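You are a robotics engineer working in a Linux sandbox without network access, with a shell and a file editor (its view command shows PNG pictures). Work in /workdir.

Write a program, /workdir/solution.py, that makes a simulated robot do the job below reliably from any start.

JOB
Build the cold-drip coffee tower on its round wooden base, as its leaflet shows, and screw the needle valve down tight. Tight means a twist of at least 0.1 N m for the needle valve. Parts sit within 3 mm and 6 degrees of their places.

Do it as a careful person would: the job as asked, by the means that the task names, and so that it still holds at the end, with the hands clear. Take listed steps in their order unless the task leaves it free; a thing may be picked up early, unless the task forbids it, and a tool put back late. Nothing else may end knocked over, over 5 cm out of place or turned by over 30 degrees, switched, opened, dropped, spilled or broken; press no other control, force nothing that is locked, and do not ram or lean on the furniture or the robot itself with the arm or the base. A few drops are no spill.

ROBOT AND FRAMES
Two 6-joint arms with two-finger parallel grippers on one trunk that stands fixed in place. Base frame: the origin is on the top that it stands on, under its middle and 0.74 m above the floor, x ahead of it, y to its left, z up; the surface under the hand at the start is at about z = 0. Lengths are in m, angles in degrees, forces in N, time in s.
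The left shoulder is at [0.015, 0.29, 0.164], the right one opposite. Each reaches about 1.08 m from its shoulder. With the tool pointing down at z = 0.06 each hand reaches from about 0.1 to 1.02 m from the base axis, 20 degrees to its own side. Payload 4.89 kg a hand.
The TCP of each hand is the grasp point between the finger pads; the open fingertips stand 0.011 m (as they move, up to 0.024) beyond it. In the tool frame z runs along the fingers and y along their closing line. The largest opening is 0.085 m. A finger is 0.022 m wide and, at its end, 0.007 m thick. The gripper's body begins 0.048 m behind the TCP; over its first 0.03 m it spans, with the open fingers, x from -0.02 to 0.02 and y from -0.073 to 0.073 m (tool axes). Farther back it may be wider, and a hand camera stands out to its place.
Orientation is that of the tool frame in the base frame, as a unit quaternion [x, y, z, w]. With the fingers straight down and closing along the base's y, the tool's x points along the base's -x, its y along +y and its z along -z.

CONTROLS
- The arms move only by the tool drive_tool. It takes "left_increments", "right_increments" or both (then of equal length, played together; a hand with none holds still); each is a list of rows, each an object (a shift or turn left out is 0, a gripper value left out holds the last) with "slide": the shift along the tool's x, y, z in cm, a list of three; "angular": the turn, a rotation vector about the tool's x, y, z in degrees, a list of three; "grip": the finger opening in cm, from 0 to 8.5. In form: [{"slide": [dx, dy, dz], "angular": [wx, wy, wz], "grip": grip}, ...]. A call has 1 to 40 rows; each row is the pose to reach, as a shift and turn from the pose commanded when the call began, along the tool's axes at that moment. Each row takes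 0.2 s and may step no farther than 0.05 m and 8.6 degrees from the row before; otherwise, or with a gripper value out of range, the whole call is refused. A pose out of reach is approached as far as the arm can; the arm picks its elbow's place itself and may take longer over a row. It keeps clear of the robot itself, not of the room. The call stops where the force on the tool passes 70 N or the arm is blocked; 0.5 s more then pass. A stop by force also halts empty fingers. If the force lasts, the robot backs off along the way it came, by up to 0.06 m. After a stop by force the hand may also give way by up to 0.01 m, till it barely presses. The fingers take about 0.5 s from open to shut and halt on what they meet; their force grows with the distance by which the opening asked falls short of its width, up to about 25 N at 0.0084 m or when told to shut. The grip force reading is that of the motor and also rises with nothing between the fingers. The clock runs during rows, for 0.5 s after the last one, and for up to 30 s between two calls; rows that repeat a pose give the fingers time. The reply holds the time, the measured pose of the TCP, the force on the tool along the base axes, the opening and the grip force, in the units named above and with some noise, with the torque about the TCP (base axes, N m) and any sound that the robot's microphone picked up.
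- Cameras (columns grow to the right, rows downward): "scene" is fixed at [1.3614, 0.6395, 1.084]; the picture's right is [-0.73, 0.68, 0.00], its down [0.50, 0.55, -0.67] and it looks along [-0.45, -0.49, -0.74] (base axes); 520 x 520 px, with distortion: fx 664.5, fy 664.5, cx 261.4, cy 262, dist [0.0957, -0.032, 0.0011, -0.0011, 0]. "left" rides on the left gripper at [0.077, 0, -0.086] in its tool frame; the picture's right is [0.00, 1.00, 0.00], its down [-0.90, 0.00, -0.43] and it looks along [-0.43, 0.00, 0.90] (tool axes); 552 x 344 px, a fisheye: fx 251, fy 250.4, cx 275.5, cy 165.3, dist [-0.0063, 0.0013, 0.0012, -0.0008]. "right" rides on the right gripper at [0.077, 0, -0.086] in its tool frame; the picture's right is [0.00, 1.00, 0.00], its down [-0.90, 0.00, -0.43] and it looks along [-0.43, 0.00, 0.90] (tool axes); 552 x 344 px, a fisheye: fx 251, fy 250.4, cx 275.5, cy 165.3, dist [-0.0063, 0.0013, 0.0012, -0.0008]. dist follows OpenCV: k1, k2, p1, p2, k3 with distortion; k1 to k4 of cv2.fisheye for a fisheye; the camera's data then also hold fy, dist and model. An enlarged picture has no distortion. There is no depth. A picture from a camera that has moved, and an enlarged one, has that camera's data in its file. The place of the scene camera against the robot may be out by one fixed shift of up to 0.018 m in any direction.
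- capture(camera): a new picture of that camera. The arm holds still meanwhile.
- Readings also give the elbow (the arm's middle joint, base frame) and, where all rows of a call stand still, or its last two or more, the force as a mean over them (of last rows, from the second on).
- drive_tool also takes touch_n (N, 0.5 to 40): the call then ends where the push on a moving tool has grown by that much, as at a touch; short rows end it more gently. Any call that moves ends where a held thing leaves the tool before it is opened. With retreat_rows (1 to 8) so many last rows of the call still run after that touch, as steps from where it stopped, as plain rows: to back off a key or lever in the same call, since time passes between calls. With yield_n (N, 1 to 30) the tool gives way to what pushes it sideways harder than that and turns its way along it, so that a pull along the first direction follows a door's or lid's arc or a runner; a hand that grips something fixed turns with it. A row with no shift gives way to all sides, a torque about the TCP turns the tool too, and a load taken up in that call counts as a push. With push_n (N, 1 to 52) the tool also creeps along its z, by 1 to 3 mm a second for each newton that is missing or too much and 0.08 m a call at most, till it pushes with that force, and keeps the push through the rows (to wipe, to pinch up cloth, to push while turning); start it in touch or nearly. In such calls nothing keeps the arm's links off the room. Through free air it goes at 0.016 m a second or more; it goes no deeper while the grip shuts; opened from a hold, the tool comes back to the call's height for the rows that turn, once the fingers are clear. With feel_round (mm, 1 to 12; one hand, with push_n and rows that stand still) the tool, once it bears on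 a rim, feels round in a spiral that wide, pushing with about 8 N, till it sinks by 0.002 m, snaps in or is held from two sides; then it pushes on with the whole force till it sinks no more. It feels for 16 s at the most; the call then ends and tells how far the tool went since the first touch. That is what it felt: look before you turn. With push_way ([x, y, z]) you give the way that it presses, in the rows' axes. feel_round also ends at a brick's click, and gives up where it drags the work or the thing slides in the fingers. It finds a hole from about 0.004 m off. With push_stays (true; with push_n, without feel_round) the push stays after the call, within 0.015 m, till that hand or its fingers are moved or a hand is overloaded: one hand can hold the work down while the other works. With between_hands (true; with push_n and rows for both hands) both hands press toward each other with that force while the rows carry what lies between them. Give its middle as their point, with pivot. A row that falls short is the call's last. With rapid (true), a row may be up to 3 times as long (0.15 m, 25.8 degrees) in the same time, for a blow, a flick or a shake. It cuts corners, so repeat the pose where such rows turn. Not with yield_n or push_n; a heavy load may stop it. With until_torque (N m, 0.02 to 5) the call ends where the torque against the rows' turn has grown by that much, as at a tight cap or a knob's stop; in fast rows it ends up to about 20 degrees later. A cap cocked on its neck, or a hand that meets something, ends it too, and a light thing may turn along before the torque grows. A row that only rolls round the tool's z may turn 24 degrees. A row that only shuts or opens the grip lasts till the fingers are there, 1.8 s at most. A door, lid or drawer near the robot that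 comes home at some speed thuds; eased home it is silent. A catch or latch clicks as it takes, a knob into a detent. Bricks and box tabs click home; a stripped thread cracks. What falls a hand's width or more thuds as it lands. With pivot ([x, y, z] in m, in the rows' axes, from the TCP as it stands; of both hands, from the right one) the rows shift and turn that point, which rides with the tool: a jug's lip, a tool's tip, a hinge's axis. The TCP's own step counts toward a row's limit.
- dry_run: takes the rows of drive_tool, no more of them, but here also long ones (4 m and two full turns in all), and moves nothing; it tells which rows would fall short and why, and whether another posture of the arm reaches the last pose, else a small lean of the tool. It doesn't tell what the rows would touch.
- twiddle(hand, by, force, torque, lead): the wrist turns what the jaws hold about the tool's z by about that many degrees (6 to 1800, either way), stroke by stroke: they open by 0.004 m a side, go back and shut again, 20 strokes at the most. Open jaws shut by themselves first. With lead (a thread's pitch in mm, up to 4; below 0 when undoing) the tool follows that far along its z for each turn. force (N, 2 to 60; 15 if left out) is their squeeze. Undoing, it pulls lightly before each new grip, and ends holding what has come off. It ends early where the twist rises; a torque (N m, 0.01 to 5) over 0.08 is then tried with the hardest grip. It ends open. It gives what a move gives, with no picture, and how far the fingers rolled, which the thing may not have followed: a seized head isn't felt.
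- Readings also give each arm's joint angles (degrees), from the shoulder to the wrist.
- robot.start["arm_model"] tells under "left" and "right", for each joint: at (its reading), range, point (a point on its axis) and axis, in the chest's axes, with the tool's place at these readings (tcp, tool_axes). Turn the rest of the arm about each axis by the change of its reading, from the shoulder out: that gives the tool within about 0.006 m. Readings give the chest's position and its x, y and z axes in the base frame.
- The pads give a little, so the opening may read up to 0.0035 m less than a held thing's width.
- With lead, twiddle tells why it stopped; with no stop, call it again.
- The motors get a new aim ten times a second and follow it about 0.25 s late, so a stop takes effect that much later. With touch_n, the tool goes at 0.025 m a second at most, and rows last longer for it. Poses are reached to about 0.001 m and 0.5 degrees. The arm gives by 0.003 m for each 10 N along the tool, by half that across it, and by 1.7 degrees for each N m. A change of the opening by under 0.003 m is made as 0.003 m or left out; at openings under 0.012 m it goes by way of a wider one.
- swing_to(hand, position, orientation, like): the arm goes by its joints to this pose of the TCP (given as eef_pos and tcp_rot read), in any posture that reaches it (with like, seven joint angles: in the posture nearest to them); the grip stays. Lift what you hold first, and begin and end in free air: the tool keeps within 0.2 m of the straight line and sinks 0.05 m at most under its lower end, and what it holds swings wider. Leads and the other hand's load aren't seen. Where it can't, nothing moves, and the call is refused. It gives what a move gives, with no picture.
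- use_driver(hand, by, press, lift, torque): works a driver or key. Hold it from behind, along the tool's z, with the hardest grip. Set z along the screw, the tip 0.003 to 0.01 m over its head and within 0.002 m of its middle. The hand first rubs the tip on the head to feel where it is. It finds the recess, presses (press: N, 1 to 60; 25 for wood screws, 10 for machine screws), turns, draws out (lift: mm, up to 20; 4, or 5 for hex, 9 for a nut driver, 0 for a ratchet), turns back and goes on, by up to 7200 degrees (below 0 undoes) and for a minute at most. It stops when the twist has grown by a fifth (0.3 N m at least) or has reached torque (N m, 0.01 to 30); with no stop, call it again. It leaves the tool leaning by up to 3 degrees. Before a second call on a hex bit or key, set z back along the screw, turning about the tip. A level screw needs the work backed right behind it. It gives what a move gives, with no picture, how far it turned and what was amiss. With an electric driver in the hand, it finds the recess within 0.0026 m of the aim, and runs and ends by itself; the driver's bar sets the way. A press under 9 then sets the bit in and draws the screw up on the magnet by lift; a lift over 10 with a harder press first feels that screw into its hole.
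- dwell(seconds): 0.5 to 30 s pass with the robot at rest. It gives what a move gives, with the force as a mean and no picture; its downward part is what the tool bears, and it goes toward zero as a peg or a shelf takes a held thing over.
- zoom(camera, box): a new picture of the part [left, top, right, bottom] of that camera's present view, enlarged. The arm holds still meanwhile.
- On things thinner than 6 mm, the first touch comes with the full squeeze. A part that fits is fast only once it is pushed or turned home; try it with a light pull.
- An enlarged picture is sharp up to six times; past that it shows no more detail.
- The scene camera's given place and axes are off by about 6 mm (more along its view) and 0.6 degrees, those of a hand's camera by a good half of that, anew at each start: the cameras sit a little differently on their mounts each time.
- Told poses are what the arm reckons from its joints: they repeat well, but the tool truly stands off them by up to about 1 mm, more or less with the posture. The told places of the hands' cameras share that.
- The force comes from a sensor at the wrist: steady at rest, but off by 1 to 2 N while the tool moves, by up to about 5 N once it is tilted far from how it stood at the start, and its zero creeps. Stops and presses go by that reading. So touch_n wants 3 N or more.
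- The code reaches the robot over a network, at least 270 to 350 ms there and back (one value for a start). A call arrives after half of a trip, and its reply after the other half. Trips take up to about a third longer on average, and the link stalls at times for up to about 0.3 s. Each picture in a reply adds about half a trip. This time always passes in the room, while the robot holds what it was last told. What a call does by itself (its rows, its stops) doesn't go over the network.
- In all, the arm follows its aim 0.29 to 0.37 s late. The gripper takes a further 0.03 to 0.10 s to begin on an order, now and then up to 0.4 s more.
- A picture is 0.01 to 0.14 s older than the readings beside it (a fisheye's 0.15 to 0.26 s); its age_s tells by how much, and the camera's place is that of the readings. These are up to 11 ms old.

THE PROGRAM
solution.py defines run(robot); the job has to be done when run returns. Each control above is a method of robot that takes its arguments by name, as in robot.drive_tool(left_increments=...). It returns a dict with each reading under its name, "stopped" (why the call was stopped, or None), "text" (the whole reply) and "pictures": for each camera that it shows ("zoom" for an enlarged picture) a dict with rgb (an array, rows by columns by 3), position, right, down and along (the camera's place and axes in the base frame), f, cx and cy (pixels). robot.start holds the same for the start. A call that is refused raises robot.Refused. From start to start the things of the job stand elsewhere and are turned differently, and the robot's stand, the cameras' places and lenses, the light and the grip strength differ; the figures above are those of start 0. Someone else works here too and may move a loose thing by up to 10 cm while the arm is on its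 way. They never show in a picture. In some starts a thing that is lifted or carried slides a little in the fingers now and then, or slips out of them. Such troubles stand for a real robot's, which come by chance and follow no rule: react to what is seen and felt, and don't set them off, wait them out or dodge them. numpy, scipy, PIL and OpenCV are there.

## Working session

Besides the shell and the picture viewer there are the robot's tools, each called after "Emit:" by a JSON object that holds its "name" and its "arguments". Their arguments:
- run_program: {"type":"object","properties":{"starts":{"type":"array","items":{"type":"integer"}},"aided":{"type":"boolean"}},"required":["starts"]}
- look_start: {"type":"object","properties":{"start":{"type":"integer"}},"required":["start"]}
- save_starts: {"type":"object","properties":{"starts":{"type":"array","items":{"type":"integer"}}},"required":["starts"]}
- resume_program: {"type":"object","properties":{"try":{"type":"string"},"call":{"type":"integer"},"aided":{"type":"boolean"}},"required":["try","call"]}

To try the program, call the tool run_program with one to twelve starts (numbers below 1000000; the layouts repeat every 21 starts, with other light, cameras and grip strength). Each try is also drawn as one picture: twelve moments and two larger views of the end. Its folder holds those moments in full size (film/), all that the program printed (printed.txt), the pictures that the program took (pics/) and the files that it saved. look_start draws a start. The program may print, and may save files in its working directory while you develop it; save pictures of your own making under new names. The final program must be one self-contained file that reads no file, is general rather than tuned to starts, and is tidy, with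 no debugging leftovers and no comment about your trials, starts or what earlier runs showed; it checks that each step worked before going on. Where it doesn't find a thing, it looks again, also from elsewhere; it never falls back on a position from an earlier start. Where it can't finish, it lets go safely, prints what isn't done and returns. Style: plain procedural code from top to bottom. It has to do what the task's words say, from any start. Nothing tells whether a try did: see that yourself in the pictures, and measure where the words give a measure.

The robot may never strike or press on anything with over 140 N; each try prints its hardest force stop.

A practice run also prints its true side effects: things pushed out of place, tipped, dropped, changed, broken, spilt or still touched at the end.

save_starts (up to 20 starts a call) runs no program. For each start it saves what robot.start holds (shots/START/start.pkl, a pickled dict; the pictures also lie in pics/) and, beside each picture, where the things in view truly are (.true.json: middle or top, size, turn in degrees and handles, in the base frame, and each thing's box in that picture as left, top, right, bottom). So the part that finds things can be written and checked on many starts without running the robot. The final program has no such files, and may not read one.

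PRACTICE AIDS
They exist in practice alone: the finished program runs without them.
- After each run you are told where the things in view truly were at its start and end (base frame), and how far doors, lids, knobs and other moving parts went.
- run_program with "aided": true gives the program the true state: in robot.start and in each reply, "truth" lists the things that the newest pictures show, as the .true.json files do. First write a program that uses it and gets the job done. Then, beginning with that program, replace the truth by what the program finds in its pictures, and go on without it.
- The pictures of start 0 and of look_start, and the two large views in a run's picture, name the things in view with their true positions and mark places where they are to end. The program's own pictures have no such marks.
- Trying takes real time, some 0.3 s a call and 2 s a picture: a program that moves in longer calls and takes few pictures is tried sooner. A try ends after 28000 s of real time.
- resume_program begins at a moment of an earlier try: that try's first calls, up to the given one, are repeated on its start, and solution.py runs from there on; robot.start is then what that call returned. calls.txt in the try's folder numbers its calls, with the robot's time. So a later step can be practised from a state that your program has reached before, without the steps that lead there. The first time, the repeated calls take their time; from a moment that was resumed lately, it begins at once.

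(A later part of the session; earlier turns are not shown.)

```bash
cd /workdir && cat stub_inj.py devrun.py lp.sh lg.sh pic.py mont.py; bash lp.sh 045_start30 80
```

```text
import sys; sys.path.insert(0,'/workdir')
from devrun import *
def go(robot):
    job=begin(robot); seed=int(abs(robot.start['left_eef_pos'][0]*1e4+robot.start['pictures']['scene']['position'][0]*1e5)); R=np.random.default_rng(seed)
    kinds=list(R.choice(['vessel','chamber','filter','lid','sieve','funnel','carafe','ring'],3,replace=False,p=[.22,.14,.2,.14,.12,.08,.05,.05]))
    chances={**{k:0.6 for k in kinds},'finial':0.3,'needle':0.45}; print(chances); inject(job,chances,5,seed)
    low=survey(job); keep(low,'low.pkl'); note('plan','surveyed')
    persist(job,learn_mounts,low); del low; note('plan','learnt'); stage(job); note('plan','staged'); build(job); print('DONE',LOG['calls'],job['now']['time'],time.process_time())
def run(robot):
    LOG['cap']=900; quiet(); guarded(go,robot); tail(1)
"""dev wrappers: logging, overlays, checkpoints"""
from devvis import *
import devjob, traceback, os
G=devjob.__dict__; LOG=dict(n=0,calls=0,verbose=True)
def tilt_of(ax): return np.degrees(np.array([ax[0,2],ax[1,2]]))
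def fmt(v,k=1): return '['+' '.join(f'{x:.{k}f}' for x in np.ravel(v))+']'
def note(tag,*w):
    slim=lambda x:{k:v for k,v in x.items() if k in('kind','foot','axes','holes','block','agree','in_view')}
    if tag in('examine','suspects'):
        pictures,opts,t,known=w; LOG['n']+=1
        opts=[o[1] for o in opts] if tag=='suspects' else opts; opts=sorted(opts,key=lambda o:-o['agree'])
        print(f"  {LOG['n']:03d} {tag} {t['kind']} @{LOG['calls']} "+' '.join(f"{o['agree']:.2f}/{o['in_view']:.1f}{fmt(middle_of(o)*1000,0)}z{o['axes'][2,2]:.1f}" for o in opts[:3]))
        if pictures:
            mont([overlay(p,opts[:1] if tag=='examine' else opts[:3],known) for p in pictures[-2:]],2,f"ov{LOG['n']:03d}.jpg")
            pickle.dump(dict(tag=tag,pictures=[{k:v for k,v in p.items() if k not in('slopes','maps','table')} for p in pictures],thing=slim(t),options=[slim(o) for o in opts],others=[slim(o) for o in known]),open(f"fit{LOG['n']:03d}.pkl",'wb'))
        return
    if len(w)==2 and isinstance(w[1],dict) and 'picture' in w[1]:
        t,s=w; LOG['n']+=1; job=LOG['job']
        d=Rotation.from_matrix(s['axes']@t['axes'].T).as_rotvec(degrees=True)
        print(f"  {LOG['n']:03d} {tag} {t['kind']} agree {s['agree']:.2f} view {s['in_view']:.2f} d={fmt((s['foot']-t['foot'])*1000)} rot={fmt(d)} at {fmt(s['foot']*1000)}")
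        im=overlay(s['picture'],[s],[o for o in others_than(job,t)],label=False); cv2.putText(im,f"{LOG['n']} {tag} {t['kind']} {s['agree']:.2f}",(4,20),0,0.7,(255,0,0),2)
        cv2.imwrite(f"ov{LOG['n']:03d}.jpg",im[:,:,::-1])
        p={k:v for k,v in s['picture'].items() if k not in('slopes','maps')}; pass
        slim=lambda x:{k:v for k,v in x.items() if k in('kind','foot','axes','holes','block')}
        pickle.dump(dict(tag=tag,picture=p,prior=slim(t),fit=slim(s),others=[slim(o) for o in others_than(job,t)]),open(f"fit{LOG['n']:03d}.pkl",'wb'))
    else:
        out=[]
        for x in w:
            if isinstance(x,dict): out.append(' '.join(f'{k}={v:.3g}' if isinstance(v,(float,np.floating)) else f'{k}={v}' for k,v in x.items() if not isinstance(v,(tuple,list,dict,np.ndarray))))
            elif isinstance(x,np.ndarray): out.append(fmt(x))
            elif isinstance(x,float): out.append(f'{x:.4g}')
            else: out.append(str(x))
        print(('' if tag=='plan' else '  ')+tag,*out)
        if tag=='plan': save(LOG['job'])
def save(job):
    pickle.dump({k:v for k,v in job.items() if k!='robot'},open(f"job{LOG['calls']:04d}.pkl",'wb')); print('   @call',LOG['calls'],'t',job['now'].get('time'))
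def watch(job,r):
    T=r.get('truth')
    if not T: return
    old=LOG.setdefault('truth',{}); now={}
    for t in T: now.setdefault(t['name'],[]).append(np.array(t['centre']))
    held=[t['kind'] for t in job['held'].values() if t is not None]
    for name,L in now.items():
        for c in L:
            if name in old and min(np.linalg.norm(c-o) for o in old[name])>0.004 and NAMES[name] not in held:
                print(f"  TRUTH @{LOG['calls']} {NAMES[name]} now at {fmt(c*1000,0)}"); old[name].append(c)
        if name not in old: old[name]=L
_ask=G['ask']
def ask(job,control,**a):
    r=_ask(job,control,**a); LOG['calls']+=1; LOG['job']=job
    watch(job,r)
    if LOG['calls']>LOG.get('cap',1100): raise RuntimeError('call cap')
    ex=[l for l in r['text'].split('\n') if l and not l.startswith(('left_','right_','chest','time','left joints','right joints','hardest press','stops so far'))] if control!='zoom' else []
    h='left' if 'left_increments' in a else 'right' if 'right_increments' in a else a.get('hand') or LOG.get('h') or next((k for k in SIDE if job['now'][k+'_grip_width']<0.05),'right'); LOG['h']=h
    opts={k:v for k,v in a.items() if not k.endswith('increments')}
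    rows=a.get(f'{h}_increments',[])
    if control not in('zoom','capture') and (ex or opts or (len(rows)==1 and 'grip' in rows[0])):
        print(f"      {LOG['calls']} {control[:5]} {h[0]} {' '.join(opts)} z={r[h+'_eef_pos'][2]*1000:.1f} F={fmt(r[h+'_contact_force'])} M={fmt(r[h+'_moment'],2)} w={r[h+'_grip_width']*1000:.1f} g={r[h+'_gripper_force']:.0f}",' | '.join(ex).replace('; the commanded pose now lies on the row\'s line, as far along as the tool got','').replace('the force on the tool changed by as much as was asked','touch')[:300])
    return r
G['note']=note; G['ask']=ask
def guarded(f,*a):
    try: f(*a)
    except Exception as e:
        traceback.print_exc(limit=-2,file=sys.stdout)
def quiet():
    """print goes to log.txt; only the tail is shown"""
    sys.stdout=open('log.txt','w',buffering=1)
def tail(n=3):
    sys.stdout.close(); sys.stdout=sys.__stdout__; print(''.join(l[:150].rstrip()+'\n' for l in open('log.txt').readlines()[-n:]))
def begin(robot):
    job=new_job(robot); LOG['job']=job; pickle.dump(robot.start.get('truth'),open('truth.pkl','wb')); watch(job,robot.start); return job
def keep(pictures,name):
    pickle.dump([{k:v for k,v in p.items() if k not in('slopes','maps','table')} for p in pictures],open(name,'wb'))
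def resume(robot,path):
    job=pickle.load(open(path,'rb')); job['robot']=robot; LOG['calls']=int(path[-8:-4]); LOG['job']=job
    robot.start.setdefault('pictures',{})
    for h,c in pickle.load(open('/workdir/shots/0/start.pkl','rb'))['pictures'].items(): robot.start['pictures'].setdefault(h,c)
    return job

def inject(job,chances,most,seed):
    """dev only: open the grip in mid-carry now and then"""
    R=np.random.default_rng(seed); _play=G['play']; _take=G['take']; st=dict(left=most,due=None)
    def take(job,thing,plan):
        _take(job,thing,plan); st['due']=R.uniform()**1.3 if st['left'] and R.uniform()<chances.get(thing['kind'],0) else None
    def play(job,hand,poses,grip=None,**o):
        t=job['held'][hand]
        if st['due'] is not None and t is not None and len(poses)>6 and not o and sys._getframe(1).f_code.co_name=='travel':
            k=max(int(st['due']*(len(poses)-2)),1); st['due']=None; st['left']-=1
            if k>2: _play(job,hand,poses[:k-2])
            job['held'][hand]=None; _play(job,hand,poses[max(k-2,0):k+1],grip=job['now'][hand+'_grip_width']+0.012)
            p,axes=tcp(job,hand); t['foot'],t['axes']=p+axes@t['in_hand'][0],axes@t['in_hand'][1]; t['lost']=True; job['aim'][hand]=(p,axes)
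            print('INJECTED',t['kind'],fmt(t['foot']*1000,0),'@',LOG['calls'])
            raise Trouble(f"the {t['kind']} has slipped out of the fingers")
        return _play(job,hand,poses,grip,**o)
    G['take']=take; G['play']=play
#!/bin/bash
# events only
grep -v '@call' runs/$1/log.txt | grep -v '  short \[.* -\?[012]\.[0-9]\] 0$\|  short \[.* [34]\.[0-9]\] 0.004$\|drive . touch_n\|^      [0-9]* drive .  z\|^  [0-9][0-9][0-9] \|until_torque\|^  stroke\|^The .* is found' | grep -v 'plan take .* merit=0.[3-9].*style=[01]' | sed 's/ number=[0-9]*//; s/ opening=[0-9.]*//; s/^plan //; s/\.0\b//g; s/^ *//; s/TRUTH //; s/ now at//; s/Trying again, because/!!/' | cut -c1-${2:-100} | tr '\n' ';'
#!/bin/bash
# lg.sh run from to : compact log
grep -v '@call' runs/$1/log.txt | grep -v 'drive . touch_n\|^      [0-9]* drive .  z' | sed 's/ rot=\[-\?0.0 -\?0.0 -\?0.0\]//; s/agree //; s/view //' | cut -c1-170 | sed -n "$2,$3p"
"""pic.py RUN out cols scale call call ... : montage of the zooms taken at these calls (or nearest following)"""
import sys,glob,re
from mont import mont
R='runs/'+sys.argv[1]; calls=[int(l.split()[0]) for l in open(R+'/calls.txt') if l.split()[-1] in('zoom','capture')]
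pics=sorted((f for f in glob.glob(R+'/pics/*.png') if not f.split('/')[-1].startswith('000')),key=lambda f:int(f.split('/')[-1].split('_')[0]))
calls=calls[len(calls)-len(pics):]
sel=[next(k for k,c in enumerate(calls) if c>=int(a)) for a in sys.argv[5:]]
print([(calls[k],pics[k].split('/')[-1]) for k in sel]); mont(sys.argv[2],[pics[k] for k in sel],int(sys.argv[3]),float(sys.argv[4]))
import sys
from PIL import Image
def mont(out, files, cols=3, scale=1.0):
    ims=[Image.open(f).convert('RGB') for f in files]
    if scale!=1: ims=[i.resize((int(i.width*scale),int(i.height*scale)),Image.LANCZOS) for i in ims]
    w=max(i.width for i in ims); h=max(i.height for i in ims)
    rows=(len(ims)+cols-1)//cols
    im=Image.new('RGB',(w*min(cols,len(ims)),h*rows))
    for k,i in enumerate(ims): im.paste(i,(w*(k%cols),h*(k//cols)))
    im.save(out)
if __name__=='__main__':
    mont(sys.argv[1],sys.argv[4:],int(sys.argv[2]),float(sys.argv[3]))
{np.str_('lid'): 0.6, np.str_('filter'): 0.6, np.str_('vessel'): 0.6, 'finial': ;survey [] 4;surveyed;learnt;pull sieve right [0.9] [160] [-12] [-15 26];pull sieve right [0.9] [150] [-12] [-15 26];pull sieve right [0.9] [150] [-12] [-15 26];pull sieve right [0.9] [150] [-12] [-3.9 14.5];relocate sieve 0.9333 [760 630 0] [0 0 1];relocate lid 0.497 [830 300 0] [0 0 1];take lid merit=0.166 hand=left turn=150 width=0.0586 lean=-30 style=0;INJECTED lid [928 242 74] @ 130;!! the lid has slipped out of the fingers.;search lid 1 [919.3 284.6 -9.5] [-0 0 1] 0.3626;relocate funnel 0.9542 [890 80 0] [0 0 1];@148 funnel [891 80 9];relocate filter 0.7665 [790 380 0] [0 0 1];@162 filter [790 382 27];relocate chamber 0.9958 [850 430 0] [0 0 1];@176 chamber [850 431 33];staged;!! the carafe has slipped out of the fingers.;@185 carafe [787 293 36];search carafe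 1 [786.7 292.3 34.5] [0 0 1] 0.6675;short [0.5 -0.1 -3.1] 0;@203 carafe [759 188 52];!! the funnel has slipped out of the fingers.;@212 funnel [890 89 9];search funnel 1 [888.7 87.6 8.4] [0 0 1] 0.8538;@230 funnel [760 188 90];@245 post [809 165 68];@262 post [755 242 68];short [0.5 -0.4 6] 0;@287 post [715 155 68];@309 ring [760 187 125];@324 chamber [760 187 140];short [0.1 0.6 6.2] 0.007;@339 filter [761 187 138];@369 post [811 166 183];@384 post [754 242 183];@399 post [716 155 183];@420 ring [760 187 240];@430 finial [772 -206 14];INJECTED finial [741 -190 45] @ 430;!! the finial has slipped out of the fingers.;@431 finial [783 -206 9];search finial 1 [839 -105.9 13.7] [0 0 1] 0.8423;@451 finial [811 165 254];take finial merit=0.283 hand=right turn=280 width=0.018 lean=-35 style=0;@466 finial [755 242 254];!! the fingers have missed the finial.;search finial 1 [877.3 -183.1 13] [0 0 -1] 0.5385;!! the finial has moved.;relocate vessel 0.8917 [770 -340 0] [0 0 1];INJECTED vessel [784 -329 36] @ 493;!! the vessel has slipped out of the fingers.;search vessel 1 [812.3 -302 37.8] [0 0 1] 0.5872;relocate finial 0.026 [747 -51.3 49.5] [0 0 -1];take finial merit=0.186 hand=right turn=10 width=0.018 lean=170 style=4;!! the fingers have missed the finial.;relocate finial 0.026 [747 -51.3 49.5] [0 0 -1];take finial merit=0.186 hand=right turn=10 width=0.018 lean=170 style=4;search finial 1 [783.9 -205.6 9.4] [-1 -0 0] 0.6106;!! the finial has moved.;relocate finial 0.4756 [733.3 -241.7 9] [0.5 0.9 0];take finial merit=0.168 hand=right turn=180 width=0.018 lean=-95 style=3;@523 finial [815 -131 9];INJECTED finial [780 -230 43] @ 523;!! the finial has slipped out of the fingers.;@524 finial [826 -109 9];search finial 1 [824.4 -109.8 8.7] [-0.9 0.4 0] 0.6548;relocate finial 0.4756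 [728.3 -236.7 9] [0.9 0.5 0];take finial merit=0.258 hand=right turn=180 width=0.018 lean=-85 style=2;@539 finial [814 -163 9];INJECTED finial [809 -214 59] @ 539;!! the finial has slipped out of the fingers.;search finial 1 [814.1 -162.5 8.8] [-0.8 0.6 0] 0.6164;relocate finial 0.4756 [728.3 -236.7 9] [0.9 0.5 0];take finial merit=0.401 hand=right turn=369 width=0.018 lean=80 style=3;@558 finial [739 -231 9];take finial merit=0.47 hand=right turn=180 width=0.018 lean=-60 style=2;@573 finial [716 155 254];!! the lid is out of reach.;!! the lid is out of reach.;!! the lid is out of reach.;!! the lid is out of reach.;!! the lid is out of reach.;!! the lid is out of reach.;!! the lid is out of reach.;Traceback (most recent call last):;File "/workdir/src/n_build.py", line 29, in persist;return action(job, *arguments);File "/workdir/src/n_build.py", line 57, in build_step;raise Trouble(f"the {seat['kind']} is out of reach");devjob.Trouble: the lid is out of reach;
```

```bash
cd /workdir && cat src/f_sight.py src/g_look.py; cat devvis.py
```

```text
# ---------------------------------------------------------------- seeing

CAMERA_AXES = np.array([[0.0, 1.0, 0.0], [-0.902, 0.0, -0.4317], [-0.4317, 0.0, 0.902]]).T
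SLOPE_UNITS = 64


def develop(shot, hand=None, pose=None, opening=None):
    """A picture with its camera and its colour gradients."""
    smooth = cv2.GaussianBlur(shot["rgb"].astype(np.float32), (0, 0), 1.0)
    picture = {"rgb": np.uint8(smooth + 0.5), "hand": hand, "tool": pose, "opening": opening, "f": shot["f"], "centre": np.array([shot["cx"], shot["cy"]]),
               "told": (np.array(shot["position"]), np.array([shot["right"], shot["down"], shot["along"]]).T),
               "slopes": [np.int16(cv2.Sobel(smooth, -1, *way) * SLOPE_UNITS / 8) for way in ((1, 0), (0, 1))]}
    picture["eye"], picture["axes"] = picture["told"]
    return picture


def remount(picture, mount):
    """Correct a picture's camera by a shift and a turn in the camera's own axes."""
    eye, axes = picture["told"]
    picture["eye"], picture["axes"] = eye + axes @ mount[:3], axes @ Rotation.from_rotvec(mount[3:]).as_matrix()


def pixels(picture, points):
    seen = (points - picture["eye"]) @ picture["axes"]
    return picture["f"] * seen[..., :2] / np.maximum(seen[..., 2:], 0.01) + picture["centre"]


def in_frame(picture, uv, margin=3):
    (height, width), u, v = picture["rgb"].shape[:2], uv[..., 0], uv[..., 1]
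    return (u > margin) & (v > margin) & (u < width - margin - 1) & (v < height - margin - 1)


def on_level(picture, uv, height):
    """Where the rays through these pixels meet a level plane."""
    rays = np.concatenate([(uv - picture["centre"]) / picture["f"], np.ones_like(uv[..., :1])], -1) @ picture["axes"].T
    return picture["eye"] + rays * (height - picture["eye"][2]) / np.minimum(rays[..., 2:], -0.1)


def sample(image, uv):
    """An image's values at a table of pixel places."""
    return np.float32(cv2.remap(image, uv.astype(np.float32), None, cv2.INTER_LINEAR, borderMode=cv2.BORDER_REPLICATE))


def leaflet_outline(spacing):
    """Points and directions along the border of a leaflet's face."""
    corners = np.array([[0, -1, 1], [0, 1, 1], [1, 1, 0], [1, -1, 0]]) * [LEAFLET_LEAN, RADIUS["leaflet"], LEAFLET_HEIGHT]
    count = int(0.3 / spacing)
    sides = np.repeat(np.roll(corners, -1, 0) - corners, count, 0)
    points = np.repeat(corners, count, 0) + sides * np.tile(np.linspace(0.03, 0.97, count), 4)[:, None]
    return points, sides / np.linalg.norm(sides, axis=1)[:, None]


def outline(thing, eye, spacing):
    """Points and directions along a thing's edges as seen from the eye, all in the thing's own frame."""
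    kind = thing["kind"]
    if kind == "leaflet":
        return leaflet_outline(spacing)
    profile, points, ways = np.array(PROFILES[kind]) * MM, [], []
    rises, off_axis, bearing = np.roll(profile, -1, 0) - profile, max(np.hypot(*eye[:2]), 1e-6), np.arctan2(eye[1], eye[0])

    def circle(r):
        return np.linspace(0, 2 * np.pi, int(np.clip(2 * np.pi * np.sqrt(r * 0.012) / spacing, 6, 200)), endpoint=False)

    def add_arc(x, y, r, z, a):
        points.append(np.c_[x + r * np.cos(a), y + r * np.sin(a), z + 0 * a])
        ways.append(np.c_[-np.sin(a), np.cos(a), 0 * a])

    for x, y, _ in HOLES if thing.get("holes") else []:
        add_arc(x, y, HOLE_RADIUS, HEIGHT[kind] - 0.0007, circle(HOLE_RADIUS))
    for k, ((r, z), before, after) in enumerate(zip(profile, np.roll(rises, 1, 0), rises)):
        if r == 0:
            continue
        a = circle(r)
        facing = [rise[1] * (off_axis * np.cos(a - bearing) - r) > rise[0] * (eye[2] - z) for rise in (before, after)]
        if k in CREASES[kind]:
            add_arc(0, 0, r, z, a)
        elif before[0] * after[1] > before[1] * after[0]:
            add_arc(0, 0, r, z, a[facing[0] != facing[1]])
        cosine = (r + after[0] / after[1] * (eye[2] - z)) / off_axis if after[1] > 0.002 else 1
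        if abs(cosine) < 1:
            count = int(np.hypot(*after) * off_axis / np.linalg.norm(eye) / spacing + 0.5)
            radii, heights = ((r, z) + after * (np.arange(count)[:, None] + 0.5) / max(count, 1)).T
            for a in bearing + np.arccos(cosine) * np.array([-1, 1]):
                points.append(np.c_[radii * np.cos(a), radii * np.sin(a), heights])
                ways.append(np.tile([after[0] * np.cos(a), after[0] * np.sin(a), after[1]] / np.hypot(*after), (count, 1)))
    points, ways = np.vstack(points), np.vstack(ways)
    toward = (eye - points) / np.linalg.norm(eye - points, axis=1)[:, None]
    rays = points[:, None] + toward[:, None] * np.geomspace(0.0015, 0.11, 28)[:, None]
    shown = thing_gap({"kind": kind, "foot": np.zeros(3), "axes": np.eye(3)}, rays).min(1) > -0.0006
    return points[shown], ways[shown]


def hidden(picture, points, others):
    """Which points lie behind the camera's own hand or behind other things."""
    toward = picture["eye"] - points
    toward /= np.linalg.norm(toward, axis=1)[:, None]
    behind = np.zeros(len(points), bool)
    if picture["hand"]:
        balls = gripper_balls(picture["opening"])
        balls = balls[(balls[:, 2] > -0.085) & (balls[:, 3] > 0)]
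        middles = (balls[:, :3] @ picture["tool"][1].T + picture["tool"][0])[None] - points[:, None]
        along = np.maximum(np.einsum("nki,ni->nk", middles, toward), 0)
        behind = (np.linalg.norm(middles - along[..., None] * toward[:, None], axis=-1) < balls[:, 3] + 0.001).any(1)
    for other in [*others, *picture.get("screens", ())]:
        height, radius = (other["block"][2], np.hypot(*other["block"][:2]) / 2) if "block" in other else (HEIGHT[other["kind"]], RADIUS[other["kind"]])
        middle, size = other["foot"] + other["axes"][:, 2] * height / 2, np.hypot(radius, height / 2)
        along = ((middle - points) * toward).sum(1)
        near = (np.linalg.norm(middle - points - along[:, None] * toward, axis=1) < size) & (along > -size) & ~behind
        if near.any():
            steps = np.maximum(along[near, None] + np.linspace(-size, size, 48), 0.002)
            behind[near] = thing_gap(other, points[near, None] + steps[..., None] * toward[near, None]).min(1) < 0.0002
    return behind


def seen_edges(picture, thing, others=(), count=6.0):
    """The points of a part's edges that show in a picture (in the part's frame), their pixels and their normals."""
    spacing = count * np.linalg.norm(picture["eye"] - thing["foot"]) / picture["f"]
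    own, ways = outline(thing, (picture["eye"] - thing["foot"]) @ thing["axes"], max(min(spacing, RADIUS[thing["kind"]] / 6), 0.0008))
    points = own @ thing["axes"].T + thing["foot"]
    uv = pixels(picture, points)
    along = pixels(picture, points + 0.0005 * ways @ thing["axes"].T) - uv
    shown = in_frame(picture, uv) & ~hidden(picture, points, others)
    normals = along[:, ::-1] * [1, -1] / np.maximum(np.linalg.norm(along, axis=1), 1e-9)[:, None]
    return own[shown], uv[shown], normals[shown], shown.mean()


def edge_strengths(picture, uv, normals, reach):
    """How clearly an edge crosses each normal at each pixel along it, and by what fraction of a pixel it lies off."""
    places = uv[:, None] + normals[:, None] * np.arange(-reach - 1, reach + 2)[:, None]
    sideways = 1.5 * normals[:, None, ::-1] * [1, -1]
    du, dv = (sum(sample(slope, places + k * sideways) for k in (-1, 0, 1)) / (3 * SLOPE_UNITS) for slope in picture["slopes"])
    nu, nv = normals[:, 0, None, None], normals[:, 1, None, None]
    across, along = np.linalg.norm(du * nu + dv * nv, axis=-1), np.linalg.norm(du * nv - dv * nu, axis=-1)
    before, here, after = across[:, :-2], across[:, 1:-1], across[:, 2:]
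    clear = np.maximum(here - 1.5 * along[:, 1:-1], 0) * (here > before) * (here >= after)
    return clear**2 / (clear**2 + 3.0**2) * (0.7 + 0.3 * clear / (clear + 15)), 0.5 * (after - before) / np.maximum(2 * here - before - after, 1e-6)


def middle_of(thing):
    return thing["foot"] + thing["axes"][:, 2] * HEIGHT[thing["kind"]] / 2


def shifted(thing, change):
    """A part moved by a shift and by a turn about its middle."""
    half = np.array([0, 0, HEIGHT[thing["kind"]] / 2])
    axes = Rotation.from_rotvec(change[3:]).as_matrix() @ thing["axes"]
    return {**thing, "foot": thing["foot"] + thing["axes"] @ half + change[:3] - axes @ half, "axes": axes}


def fit(pictures, thing, freedom, others=()):
    """The pose in which a part's edges agree best with these pictures. The rows of freedom are its likely changes of pose.
    The result also tells the share of the edges that agree and the share that is in view."""
    random, state, width = np.random.default_rng(0), np.zeros(len(freedom)), 1.0
    scale = max(picture["f"] / np.linalg.norm(picture["eye"] - middle_of(thing)) for picture in pictures)
    near = max(1.2, scale * (0.0004 if len(pictures) == 1 else 0.0006))
    for search in (True, True, False, False):
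        guess = shifted(thing, state @ freedom)
        views = [(picture, *seen_edges(picture, guess, others)) for picture in pictures]
        in_view, views = np.mean([view[4] for view in views]), [view[:4] for view in views if len(view[1]) >= 12]
        if not views:
            return {**thing, "agree": 0.0, "in_view": 0.0, "matches": None}
        own, uv, normals = (np.vstack([view[k] for view in views]) for k in (1, 2, 3))
        moved = [shifted(thing, (state + 0.01 * unit) @ freedom) for unit in np.eye(len(freedom))]
        shifts = [np.vstack([pixels(picture, points @ m["axes"].T + m["foot"]) for picture, points, _, _ in views]) - uv for m in moved]
        slopes = (np.array(shifts) * normals).sum(2) / 0.01
        sway = np.sqrt((slopes**2).sum(0).mean())
        reach = int(np.clip(4 * sway * width, 5, 90)) if search else int(3.5 * near)
        strengths, fractions = np.concatenate([edge_strengths(view[0], *view[2:], reach) for view in views], 1)
        rows, steps = np.arange(len(uv)), np.arange(-reach, reach + 1)
        if search:
            change, spread = np.zeros(len(state)), np.eye(len(state)) * (1.3 * width)**2
            for blur in np.geomspace(max(0.2 * sway * width, near), near, 5):
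                bell = -0.5 * (np.arange(-int(1.5 * blur), int(1.5 * blur) + 1)[None] / blur)**2
                table = np.pad(ndimage.grey_dilation(strengths, structure=bell, mode="constant").clip(0), ((0, 0), (1, 1)))
                tries = np.vstack([change, random.multivariate_normal(change, spread, 1500)])
                columns = np.clip((tries @ slopes + reach + 1.5).astype(int), 0, 2 * reach + 2)
                merit = table[rows, columns].mean(1) - 0.004 * ((state + tries)**2).sum(1)
                best = tries[np.argsort(-merit)[:40]]
                change, spread = best[0], 1.5 * (best - best[0]).T @ (best - best[0]) / 40
            state, width = state + change, max(0.25, np.sqrt(np.trace(spread)))
        else:
            nearest = (strengths * np.exp(-0.5 * (steps / near / 1.25)**2)).argmax(1)
            offsets, trust = steps[nearest] + fractions[rows, nearest].clip(-0.5, 0.5), strengths[rows, nearest]
            change = np.zeros(len(state))
            for _ in range(4):
                weights = trust * np.exp(-0.5 * ((offsets - change @ slopes) / near)**2)
                change = np.linalg.solve(slopes * weights @ slopes.T + 6 * np.eye(len(state)), slopes * weights @ offsets - 6 * state)
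            state = state + change
    matches = (own, uv + normals * offsets[:, None], normals, weights)
    return {**shifted(thing, state @ freedom), "agree": weights.mean(), "in_view": in_view, "matches": matches}


def loose(flat=0.0, up=0.0, tilt=0.0, spin=0.0):
    """Freedom to shift (mm) and to turn (degrees) in the base frame."""
    amounts = np.array([flat * MM, flat * MM, up * MM, *np.radians([tilt, tilt, spin])])
    return np.diag(amounts)[amounts > 0]


def edge_maps(picture, blur):
    """For eight directions: how near each pixel lies to a clear edge with that normal, in hundredths."""
    du, dv = np.float32(picture["slopes"]) / SLOPE_UNITS
    a, b = (du * du - dv * dv).sum(-1), 2 * (du * dv).sum(-1)
    size, angle = np.hypot(a, b), np.arctan2(b, a) / 2
    grid, step = np.stack(np.meshgrid(*map(np.arange, size.shape[::-1])), -1), np.stack([np.cos(angle), np.sin(angle)], -1)
    clear = size / (size + 3.0**2) * (size >= sample(size, grid + step)) * (size >= sample(size, grid - step))
    maps = []
    for k in range(8):
        fitting = (clear * np.maximum(np.cos(2 * angle - k * np.pi / 4), 0)**2).astype(np.float32)
        spread = [share * cv2.dilate(fitting, cv2.getStructuringElement(cv2.MORPH_ELLIPSE, (2 * round(far * blur) + 1,) * 2))
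                  for far, share in ((0.5, 1.0), (1.0, 0.65), (1.5, 0.3))]
        spread = np.max(spread, 0)
        maps.append(np.pad(spread - 0.7 * cv2.blur(spread, (int(12 * blur),) * 2), 1, constant_values=0.1))
    return np.int8(np.round(100 * np.array(maps)))


def scan(picture, model, places, step):
    """How well a part's edges would agree with a picture at each of many places of its foot."""
    if "maps" not in picture:
        picture["maps"] = edge_maps(picture, step * picture["f"] / np.linalg.norm(picture["eye"] - places.mean(0)))
    scores, limits = np.zeros(len(places)), np.array(picture["maps"].shape[:0:-1]) - 1
    _, tiles = np.unique((places[:, :2] // max(0.07, RADIUS[model["kind"]])) @ [1, 100], return_inverse=True)
    for tile in range(tiles.max(initial=-1) + 1):
        members = np.flatnonzero(tiles == tile)
        middle = places[members].mean(0)
        points, ways = outline(model, (picture["eye"] - middle) @ model["axes"], RADIUS[model["kind"]]**0.5 / 40)
        keep = np.linspace(0, len(points) - 1, min(len(points), 48)).astype(int)
        points, ways = points[keep] @ model["axes"].T, ways[keep] @ model["axes"].T
        along = pixels(picture, middle + points + 0.0005 * ways) - pixels(picture, middle + points)
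        bins = np.round(np.arctan2(along[:, 1], along[:, 0]) / np.pi * 8 + 4).astype(int) % 8
        feet, points = (np.float32(v @ picture["axes"]).T for v in (places[members] - picture["eye"], points))
        scale = np.float32(picture["f"]) / (feet[2, :, None] + points[2])
        u, v = (((feet[k, :, None] + points[k]) * scale + float(picture["centre"][k] + 1.5)).clip(0, int(limits[k])).astype(np.int32) for k in (0, 1))
        scores[members] = picture["maps"][bins, v, u].mean(1) / 100
    return scores


def peaks(places, scores, apart, count):
    """The best places, no two of them close together."""
    found, scores = [], scores.copy()
    while len(found) < count and scores.max(initial=0) > 0.15:
        found.append(scores.argmax())
        scores[np.linalg.norm(places - places[found[-1]], axis=1) < apart] = 0
    return found


def look(job, hand, target, radius):
    """An enlarged picture from a hand's camera, round a point."""
    lens, (p, axes) = job["robot"].start["pictures"][hand], tcp(job, hand)
    seen = (target - p - axes @ CAMERA_IN_TOOL) @ axes @ CAMERA_AXES
    off_axis = np.hypot(*seen[:2]) + 1e-9
    middle = lens["f"] * np.arctan2(off_axis, seen[2]) * seen[:2] / off_axis + [lens["cx"], lens["cy"]]
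    size = np.array(lens["rgb"].shape[1::-1])
    half = np.clip(lens["f"] * np.arctan(radius / np.linalg.norm(seen)), 40, [215, size[1] / 2])
    middle = np.clip(middle, half, size - half)
    reply = ask(job, "zoom", camera=hand, box=[*(middle - half).tolist(), *(middle + half).tolist()])
    picture = develop(reply["pictures"]["zoom"], hand, tcp(job, hand), job["now"][hand + "_grip_width"])
    remount(picture, job["mount"][hand])
    return picture
from devjob import *
def mont(ims,cols,out='/workdir/tmp/m.png',s=1.0):
    ims=[cv2.resize(i,None,fx=s,fy=s,interpolation=cv2.INTER_AREA) if s!=1 else i for i in ims]
    H=max(i.shape[0] for i in ims); W=max(i.shape[1] for i in ims); cols=min(cols,len(ims))
    rows=-(-len(ims)//cols); M=np.zeros((rows*H,cols*W,3),np.uint8)
    for k,i in enumerate(ims): M[k//cols*H:k//cols*H+i.shape[0],k%cols*W:k%cols*W+i.shape[1]]=i
    cv2.imwrite(out,M[:,:,::-1])
def dataset(n,run='009',tags=('survey','calib')):
    P=pickle.load(open(f'/workdir/runs/{run}_start{n}/pics.pkl','rb')); out=[]
    for c in P:
        if c['tag'] not in tags: continue
        h=c['camera']; hand=h if h in SIDE else None
        p=develop(c,hand,tcp(c,h) if hand else None,c['now'][h+'_grip_width'] if hand else None); p['tag']=c['tag']; p['raw']=c['rgb']; out.append(p)
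    return out,truth_things(pickle.load(open(f'/workdir/runs/{run}_start{n}/truth.pkl','rb')))
def overlay(p,things,others=(),k=1,crop=None,label=True):
    im=np.ascontiguousarray(p.get('raw',p['rgb']).astype(np.uint8)); im=cv2.resize(im,None,fx=k,fy=k,interpolation=cv2.INTER_CUBIC) if k!=1 else im.copy()
    for t in things:
        own,uv,n,_=seen_edges(p,t,[o for o in others if np.linalg.norm(o['foot']-t['foot'])>0.008])
        if not len(uv): continue
        s,_=edge_strengths(p,uv,n,1)
        for (u,v),g in zip((uv+0.5)*k-0.5,s.max(1)): cv2.circle(im,(int(u*16),int(v*16)),14,(0,255,0) if g>0.4 else (255,0,255),-1,cv2.LINE_AA,4)
        if label: cv2.putText(im,f"{t['kind'][:4]} {t.get('agree',0):.2f}",tuple(((uv.min(0))*k).astype(int)+[0,0]),0,0.5,(255,0,0),1,cv2.LINE_AA)
    if crop is not None:
        u,v=(pixels(p,crop[0])*k).astype(int); r=int(crop[1]); im=np.pad(im,((r,r),(r,r),(0,0)))[max(v,0):max(v,0)+2*r,max(u,0):max(u,0)+2*r]
    return im
def thaw(p):
    p['slopes']=[np.int16(cv2.Sobel(np.float32(p['rgb']),-1,*w)*8) for w in((1,0),(0,1))]; p['rgb']=np.uint8(p['rgb']); return p
def data2(n,run='010'):
    P=[thaw(p) for p in pickle.load(open(f'/workdir/runs/{run}_start{n}/pics.pkl','rb'))]; TR=pickle.load(open(f'/workdir/runs/{run}_start{n}/truth.pkl','rb'))
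    return P,truth_things(TR)
```

```bash
cd /workdir && grep -n "^def \|^[A-Z_]* = " src/h_find.py src/c_parts.py src/d_room.py src/e_move.py src/i_plan.py src/j_survey.py | cut -c1-170; grep -n "examine\|suspects" runs/045_start30/log.txt | head -8; grep -n "examine\|suspects" runs/045_start21/log.txt | head; grep -n "examine\|suspects" runs/045_start26/log.txt | head
```

```text
src/h_find.py:4:WORK_AREA = np.array([[0.6, -0.62], [1.12, 0.78]])
src/h_find.py:5:STEP = 0.0025
src/h_find.py:8:def colour_at(picture, points):
src/h_find.py:15:def grid_over(area, step, height=0.0):
src/h_find.py:20:def table_colour(picture):
src/h_find.py:31:def has_colour(picture, model, places):
src/h_find.py:40:def score_map(pictures, model, grid, step, slack=0):
src/h_find.py:59:def hole_turn(picture, thing):
src/h_find.py:71:def fit_all(pictures, thing, freedom, others=(), shown=0.55):
src/h_find.py:80:def overlap(a, b):
src/h_find.py:85:def lying_axes(kind, heading):
src/h_find.py:90:def rests(kind, headings):
src/h_find.py:100:def nearest_rest(thing):
src/h_find.py:106:def lies(thing):
src/h_find.py:111:def is_fallen(thing):
src/h_find.py:116:def least_for(thing):
src/h_find.py:121:def likely_rests(pictures, kind, area, count, slack=0, fallen=False, level=0.0):
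src/h_find.py:130:def likely_poses(pictures, kind, middle):
src/h_find.py:141:def find_parts(pictures, wanted, area, known=(), slack=0, fallen=False):
src/h_find.py:156:def find_rack(pictures, area):
src/h_find.py:170:def calibrate(job, pictures, things, slack):
src/h_find.py:194:def find_leaflets(pictures):
src/h_find.py:211:def find_fences(pictures, things):
src/c_parts.py:6:PROFILES = {
src/c_parts.py:22:CREASES = {"base": [4, 5, 7], "ring": [4, 5, 6], "post": [9, 10], "carafe": [5, 6], "funnel": [], "chamber": [5, 6], "filter": [7, 9],
src/c_parts.py:25:HOLES = 0.054 * np.array([[np.cos(a), np.sin(a), 0] for a in np.radians([0, 120, 240])])
src/c_parts.py:26:HOLE_RADIUS = 0.0056
src/c_parts.py:27:GLASS = ("carafe", "chamber", "vessel")
src/c_parts.py:30:def distance_table(profile):
src/c_parts.py:37:DISTANCES = {kind: distance_table(profile) for kind, profile in PROFILES.items()}
src/c_parts.py:38:RADIUS = {kind: max(r for r, _ in profile) * MM for kind, profile in PROFILES.items()}
src/c_parts.py:39:HEIGHT = {kind: max(z for _, z in profile) * MM for kind, profile in PROFILES.items()}
src/c_parts.py:43:WHITE = ((0.0, 1.0), (-0.14, 0.06), (-0.15, 0.1))
src/c_parts.py:44:COLOURS = {
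src/c_parts.py:52:COUNTS = {"base": 1, "ring": 2, "carafe": 1, "funnel": 1, "chamber": 1, "filter": 1, "sieve": 1, "vessel": 1, "lid": 1, "finial": 3}
src/c_parts.py:54:RACK = np.array([0.092, 0.214, 0.0225])
src/c_parts.py:55:RACK_PLACES = [("post", -0.023, 0.042 * k, 0.013) for k in range(-2, 3)] + [("post", 0.023, 0.042, 0.013), ("needle", 0.023, 0.084, 0.0058)]
src/c_parts.py:59:LEAST = {"base": 0.4, "ring": 0.38, "post": 0.35, "carafe": 0.42, "funnel": 0.5, "chamber": 0.36, "filter": 0.42, "sieve": 0.4,
src/c_parts.py:62:LYING = {"finial": (0.009, 0), "post": (0.0075, 0), "needle": (0.003, 6), "filter": (0.0178, -13.5),
src/c_parts.py:66:GRIPS = {"carafe": (46, 56.5, 0, 6), "funnel": (54, 6.5, 2, 3.5), "post": (15, 80, 0, 10), "ring": (47.5, 3, 2.5, 4), "chamber": (55, 45, 0, 10),
src/c_parts.py:70:STEPS = [("carafe", 17, 3), ("funnel", 82, 7), *[("post", 10.5, 9.5)] * 3, ("ring", 115, 9.5), ("chamber", 107, 28), ("filter", 111, 62),
src/c_parts.py:74:SHORTS = {"filter": (0, 7, 14, 21), "finial": (0, 4), "post": (0, 4)}
src/d_room.py:4:ARMS_APART = 0.005
src/d_room.py:5:JOINT_WEIGHTS = np.array([1.0, 1.0, 0.7, 0.4, 0.4, 0.2])
src/d_room.py:8:def turned(angle):
src/d_room.py:13:def hypot(a, b):
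src/d_room.py:17:def own_places(thing, points):
src/d_room.py:23:def leaflet_gap(leaflet, points):
src/d_room.py:36:def thing_gap(thing, points):
src/d_room.py:48:def held_balls(kind, foot, axes):
src/d_room.py:60:def balls_gap(things, points, radii):
src/d_room.py:75:def is_held(job, thing):
src/d_room.py:79:def parking(hand):
src/d_room.py:84:def body_of(hand, q, balls):
src/d_room.py:90:def gap_between(ours, theirs, stride=1):
src/d_room.py:97:def clearances(job, hand, q, balls, skip=(), parked=True):
src/d_room.py:110:def hand_balls(job, hand, opening=None):
src/d_room.py:117:def posture(job, hand):
src/d_room.py:121:def between(a, b, step=2.0):
src/d_room.py:127:def shortest_way(nodes, tolls, is_clear):
src/d_room.py:153:def postures_round(hand, ends, spread, low, random):
src/d_room.py:167:def find_route(job, hand, goal, balls):
src/e_move.py:4:def ask(job, control, **arguments):
src/e_move.py:21:def tcp(job, hand):
src/e_move.py:27:def angle_between(a, b):
src/e_move.py:32:def play(job, hand, poses, grip=None, **options):
src/e_move.py:52:def straight(start, goal, step=0.03):
src/e_move.py:60:def slide(job, hand, p, axes=None, step=0.03, rest=0, **options):
src/e_move.py:66:def set_grip(job, hand, opening):
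src/e_move.py:70:def travel(job, hand, p, axes, grip=None):
src/i_plan.py:8:GAPS = (0.014, 0.007)
src/i_plan.py:11:def grasps_for(kind):
src/i_plan.py:28:def spins(thing):
src/i_plan.py:35:def poses_round(thing, grasps, turns):
src/i_plan.py:41:def ease(job, hand, places, axes, opening, shifts, skip=(), watched=True):
src/i_plan.py:60:def lift_for(thing):
src/i_plan.py:67:def taking_merits(job, hand, thing, pose, gap, wanted=slice(None)):
src/i_plan.py:75:def setting_merits(job, hand, thing, seat, grasps, turns):
src/i_plan.py:85:def seat_merits(job, thing, seat):
src/i_plan.py:94:def plan_grasp(job, thing, after=None, pose=None):
src/i_plan.py:113:def seats_of(base):
src/j_survey.py:4:LEAFLETS = 4
src/j_survey.py:7:def park(job, hand):
src/j_survey.py:13:def look_round(job, offset):
src/j_survey.py:29:def make_out(job, low, high):
src/j_survey.py:52:def survey(job):
src/j_survey.py:73:def learn_mounts(job, pictures):
73:  025 suspects lid @132 0.40/1.0[920 282 8]z1.0 0.13/0.8[1045 308 8]z1.0 0.10/0.7[875 179 8]z1.0
74:  026 examine lid @136 0.36/0.4[919 285 -10]z1.0 0.34/0.8[918 282 3]z0.9 0.31/0.6[922 285 -1]z1.0
125:  037 suspects carafe @186 0.67/1.0[787 292 36]z1.0 0.29/0.8[834 456 36]z0.0 0.12/0.9[801 398 36]z0.0
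126:  038 examine carafe @190 0.86/0.1[759 189 53]z1.0 0.67/1.0[787 292 35]z1.0 0.67/1.0[787 292 35]z1.0
148:  044 suspects funnel @213 0.92/1.0[889 88 8]z1.0 0.88/1.0[889 87 8]z1.0 0.20/0.9[1041 40 8]z1.0
149:  045 examine funnel @217 0.85/1.0[889 88 8]z1.0 0.85/1.0[889 88 8]z1.0 0.85/1.0[889 88 8]z1.0
322:  107 suspects finial @433 0.68/0.9[838 -107 14]z1.0 0.47/0.5[840 -105 14]z-1.0 0.44/1.0[777 -207 14]z1.0
323:  108 examine finial @437 0.84/0.8[839 -106 14]z1.0 0.84/0.8[839 -106 14]z1.0 0.84/0.8[839 -106 14]z1.0
22:  008 suspects needle @70 0.67/1.0[770 -101 8]z0.1 0.20/0.9[725 -48 8]z0.1 0.18/0.7[757 -152 8]z0.1
23:  009 examine needle @75 0.49/1.0[770 -102 8]z0.1 0.49/1.0[770 -102 8]z0.1 0.49/1.0[770 -102 8]z0.1
35:  011 suspects needle @85 0.68/1.0[776 -111 8]z0.1 0.47/1.0[787 -118 8]z0.1 0.20/0.7[758 -157 8]z0.1
36:  012 examine needle @90 0.50/1.0[776 -112 8]z0.1 0.50/1.0[776 -112 8]z0.1 0.50/1.0[776 -112 8]z0.1
48:  014 suspects needle @101 0.61/1.0[766 -113 8]z0.1 0.39/1.0[778 -119 8]z0.1 0.16/0.7[630 10 8]z0.1
49:  015 examine needle @106 0.46/1.0[766 -109 1]z0.2 0.45/1.0[768 -110 8]z0.1 0.44/1.0[768 -110 8]z0.1
22:  008 suspects needle @70 0.62/1.0[758 -122 8]z0.1 0.35/0.6[754 -173 8]z0.1 0.32/0.6[754 -159 8]z0.1
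23:  009 examine needle @75 0.52/1.0[755 -121 -1]z0.2 0.52/1.0[755 -121 -1]z0.2 0.50/1.0[757 -121 7]z0.1
144:  050 suspects chamber @229 0.45/1.0[822 201 28]z0.0 0.31/0.8[817 239 28]z0.0 0.29/1.0[756 248 28]z0.0
145:  051 examine chamber @233 0.62/1.0[823 202 27]z0.2 0.42/1.0[823 201 24]z-0.3 0.36/1.0[823 204 27]z0.0
```

```bash
cd /workdir && sed -n 68,140p src/h_find.py; sed -n 56,74p src/c_parts.py; python3 mont.py tmp/m.png 1 0.8 runs/045_start30/ov025.jpg runs/045_start30/ov026.jpg; ls runs/045_start30 | head -3; sed -n 66,80p runs/045_start30/log.txt | cut -c1-200
```

```text
    return {**thing, "axes": thing["axes"] @ turned(turns[brightness.mean(1).argmin()]), "holes": True}


def fit_all(pictures, thing, freedom, others=(), shown=0.55):
    """A thing's fits in the pictures that show enough of it, best first."""
    found = []
    for picture in pictures:
        if in_frame(picture, pixels(picture, thing["foot"] + thing["axes"][:, 2] * HEIGHT[thing["kind"]] / 2), 15):
            found.append({**fit([picture], thing, freedom, others), "picture": picture})
    return sorted((f for f in found if f["in_view"] > shown), key=lambda f: -f["agree"] * f["in_view"])


def overlap(a, b):
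    """How far two things reach into each other, seen from above."""
    return RADIUS[a["kind"]] + RADIUS[b["kind"]] - np.linalg.norm(middle_of(a)[:2] - middle_of(b)[:2])


def lying_axes(kind, heading):
    """The axes of a part that lies with its top toward the heading."""
    return Rotation.from_euler("ZY", [heading, 90 - LYING[kind][1]], degrees=True).as_matrix()


def rests(kind, headings):
    """The ways in which a part can rest on a level: upright, and fallen toward these headings. Its middle is over the origin."""
    ways = [(0.0, np.eye(3))]
    if len(headings) and kind == "finial":
        ways.append((HEIGHT[kind], np.diag([1.0, -1.0, -1.0])))
    if kind in LYING:
        ways += [(LYING[kind][0], lying_axes(kind, heading)) for heading in headings]
    return [{"kind": kind, "foot": [0, 0, height] - axes[:, 2] * [1, 1, 0] * HEIGHT[kind] / 2, "axes": axes} for height, axes in ways]


def nearest_rest(thing):
    """The way of resting on a level that is most like a part's pose."""
    axis = thing["axes"][:, 2]
    return max(rests(thing["kind"], [np.degrees(np.arctan2(axis[1], axis[0]))]), key=lambda model: model["axes"][:, 2] @ axis)


def lies(thing):
    """Whether a part lies on its side."""
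    return abs(thing["axes"][2, 2]) < 0.7


def is_fallen(thing):
    """Whether a part lies on its side or stands on its head."""
    return thing["axes"][2, 2] < 0.7


def least_for(thing):
    """The least share of a part's edges that must agree with a picture from afar; the flanks of one that lies merge with its shadow."""
    return LEAST[thing["kind"]] * (0.78 if lies(thing) else 1)


def likely_rests(pictures, kind, area, count, slack=0, fallen=False, level=0.0):
    """Scores and rough poses of a part on a level, at so many of its likeliest places."""
    grid, models = grid_over(area, STEP, level), rests(kind, np.arange(0, 360 * fallen, 0.3 / HEIGHT[kind]))
    scores = np.array([score_map(pictures, model, grid + model["foot"], STEP, slack).ravel() for model in models])
    places, unlaid = grid.reshape(-1, 3), np.flatnonzero([not lies(model) for model in models])
    return [(scores[way, k], {**models[way], "foot": places[k] + models[way]["foot"]})
            for k in peaks(places, scores.max(0), max(RADIUS[kind], 0.016), count) for way in {scores[:, k].argmax(), *unlaid}]


def likely_poses(pictures, kind, middle):
    """Rough poses of a part, at whatever tilt and height, with its middle near a point."""
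    step, numbers = max(STEP, 0.09 * np.hypot(RADIUS[kind], HEIGHT[kind] / 2)), np.arange(0.5, 600 if kind in LYING else 100)
    middles = middle + step * np.mgrid[-6:7, -6:7, -3:8].reshape(3, -1).T
    turns = Rotation.from_euler("ZY", np.c_[2.4 * numbers, np.arccos(1 - numbers / 300)]).as_matrix()
    feet = middles - turns[:, None, :, 2] * HEIGHT[kind] / 2
    scores = np.array([np.mean([scan(picture, {"kind": kind, "axes": axes}, places, step) for picture in pictures], 0)
                       for axes, places in zip(turns, feet)])
    return [{"kind": kind, "foot": feet[k, scores[k].argmax()], "axes": turns[k]} for k in peaks(turns[:, :, 2], scores.max(1), 0.3, 5)]


LEAFLET_HEIGHT, LEAFLET_LEAN, LEAFLET_FOOT = 0.259, 0.149, 0.195
RADIUS["leaflet"], HEIGHT["leaflet"] = 0.21, LEAFLET_HEIGHT
# The least share of a part's edges that must agree with a picture.
LEAST = {"base": 0.4, "ring": 0.38, "post": 0.35, "carafe": 0.42, "funnel": 0.5, "chamber": 0.36, "filter": 0.42, "sieve": 0.4,
         "finial": 0.42, "vessel": 0.36, "lid": 0.4, "needle": 0.38, "socket": 0.42}
# Parts that may lie on their side: the height of the foot's middle then, and how the axis rises (degrees).
LYING = {"finial": (0.009, 0), "post": (0.0075, 0), "needle": (0.003, 6), "filter": (0.0178, -13.5),
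         "vessel": (0.0295, 0), "chamber": (0.0275, 0), "carafe": (0.036, 0)}
# Where a part is pinched: its width there, the lowest height on its axis that the pads cover, the lowest height
# that a pad's corner may reach, and how much higher it can still be held (all in mm).
GRIPS = {"carafe": (46, 56.5, 0, 6), "funnel": (54, 6.5, 2, 3.5), "post": (15, 80, 0, 10), "ring": (47.5, 3, 2.5, 4), "chamber": (55, 45, 0, 10),
         "filter": (13, 42, 0, 3), "sieve": (12, 10, 10, 2.5), "finial": (18, 12, 11.7, 2.5), "vessel": (59, 55, 0, 11),
         "lid": (58.6, 7.2, 2, 2), "needle": (22, 78, 78, 2), "base": (33, 3, 2.5, 4)}
# The order of the leaflet: what comes next, the height of its foot over the base's foot, and how deep it goes in (mm).
STEPS = [("carafe", 17, 3), ("funnel", 82, 7), *[("post", 10.5, 9.5)] * 3, ("ring", 115, 9.5), ("chamber", 107, 28), ("filter", 111, 62),
         ("sieve", 168, 5), *[("post", 125.5, 9.5)] * 3, ("ring", 230, 9.5), *[("finial", 240.5, 9.5)] * 3, ("vessel", 225.6, 24.4),
         ("lid", 296.6, 6), ("needle", 238.4, 75.5)]
# Parts that may be let go some way (mm) over their seats, since they slide home by themselves.
SHORTS = {"filter": (0, 7, 14, 21), "finial": (0, 4), "post": (0, 4)}
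calls.txt
film
film.png
  024 look lid agree 0.73 view 1.00 d=[0.0 -0.2 -1.0] rot=[0.0 0.0 0.0] at [980.8 165.6 -1.0]
      126 drive l touch_n z=26.8 F=[-0.6 0.1 0.4] M=[0.02 -0.02 -0.03] w=73.3 g=0 
      127 drive l  z=27.3 F=[-0.5 -1.1 2.7] M=[0.12 -0.05 0.03] w=57.9 g=41 
      130 drive l  z=98.4 F=[0.3 -0.4 0.3] M=[0.05 0.08 0.00] w=70.1 g=0 heard: thud
INJECTED lid [928 242 74] @ 130
Trying again, because the lid has slipped out of the fingers.
      131 drive l  z=172.2 F=[-0.6 -1.5 0.4] M=[0.22 -0.07 0.01] w=85.1 g=0 heard: thud
  025 suspects lid @132 0.40/1.0[920 282 8]z1.0 0.13/0.8[1045 308 8]z1.0 0.10/0.7[875 179 8]z1.0
  026 examine lid @136 0.36/0.4[919 285 -10]z1.0 0.34/0.8[918 282 3]z0.9 0.31/0.6[922 285 -1]z1.0
  search lid 1 [919.3 284.6 -9.5] [-0.0 0.0 1.0] 0.3626
The lid is found.
plan relocate funnel 0.9542 [890.0 80.0 0.0] [0.0 0.0 1.0]
   @call 136 t 326.0
plan take funnel merit=0.954 hand=left number=13 turn=100 width=0.054 opening=0.068 lean=-15 style=0
   @call 136 t 326.0
```

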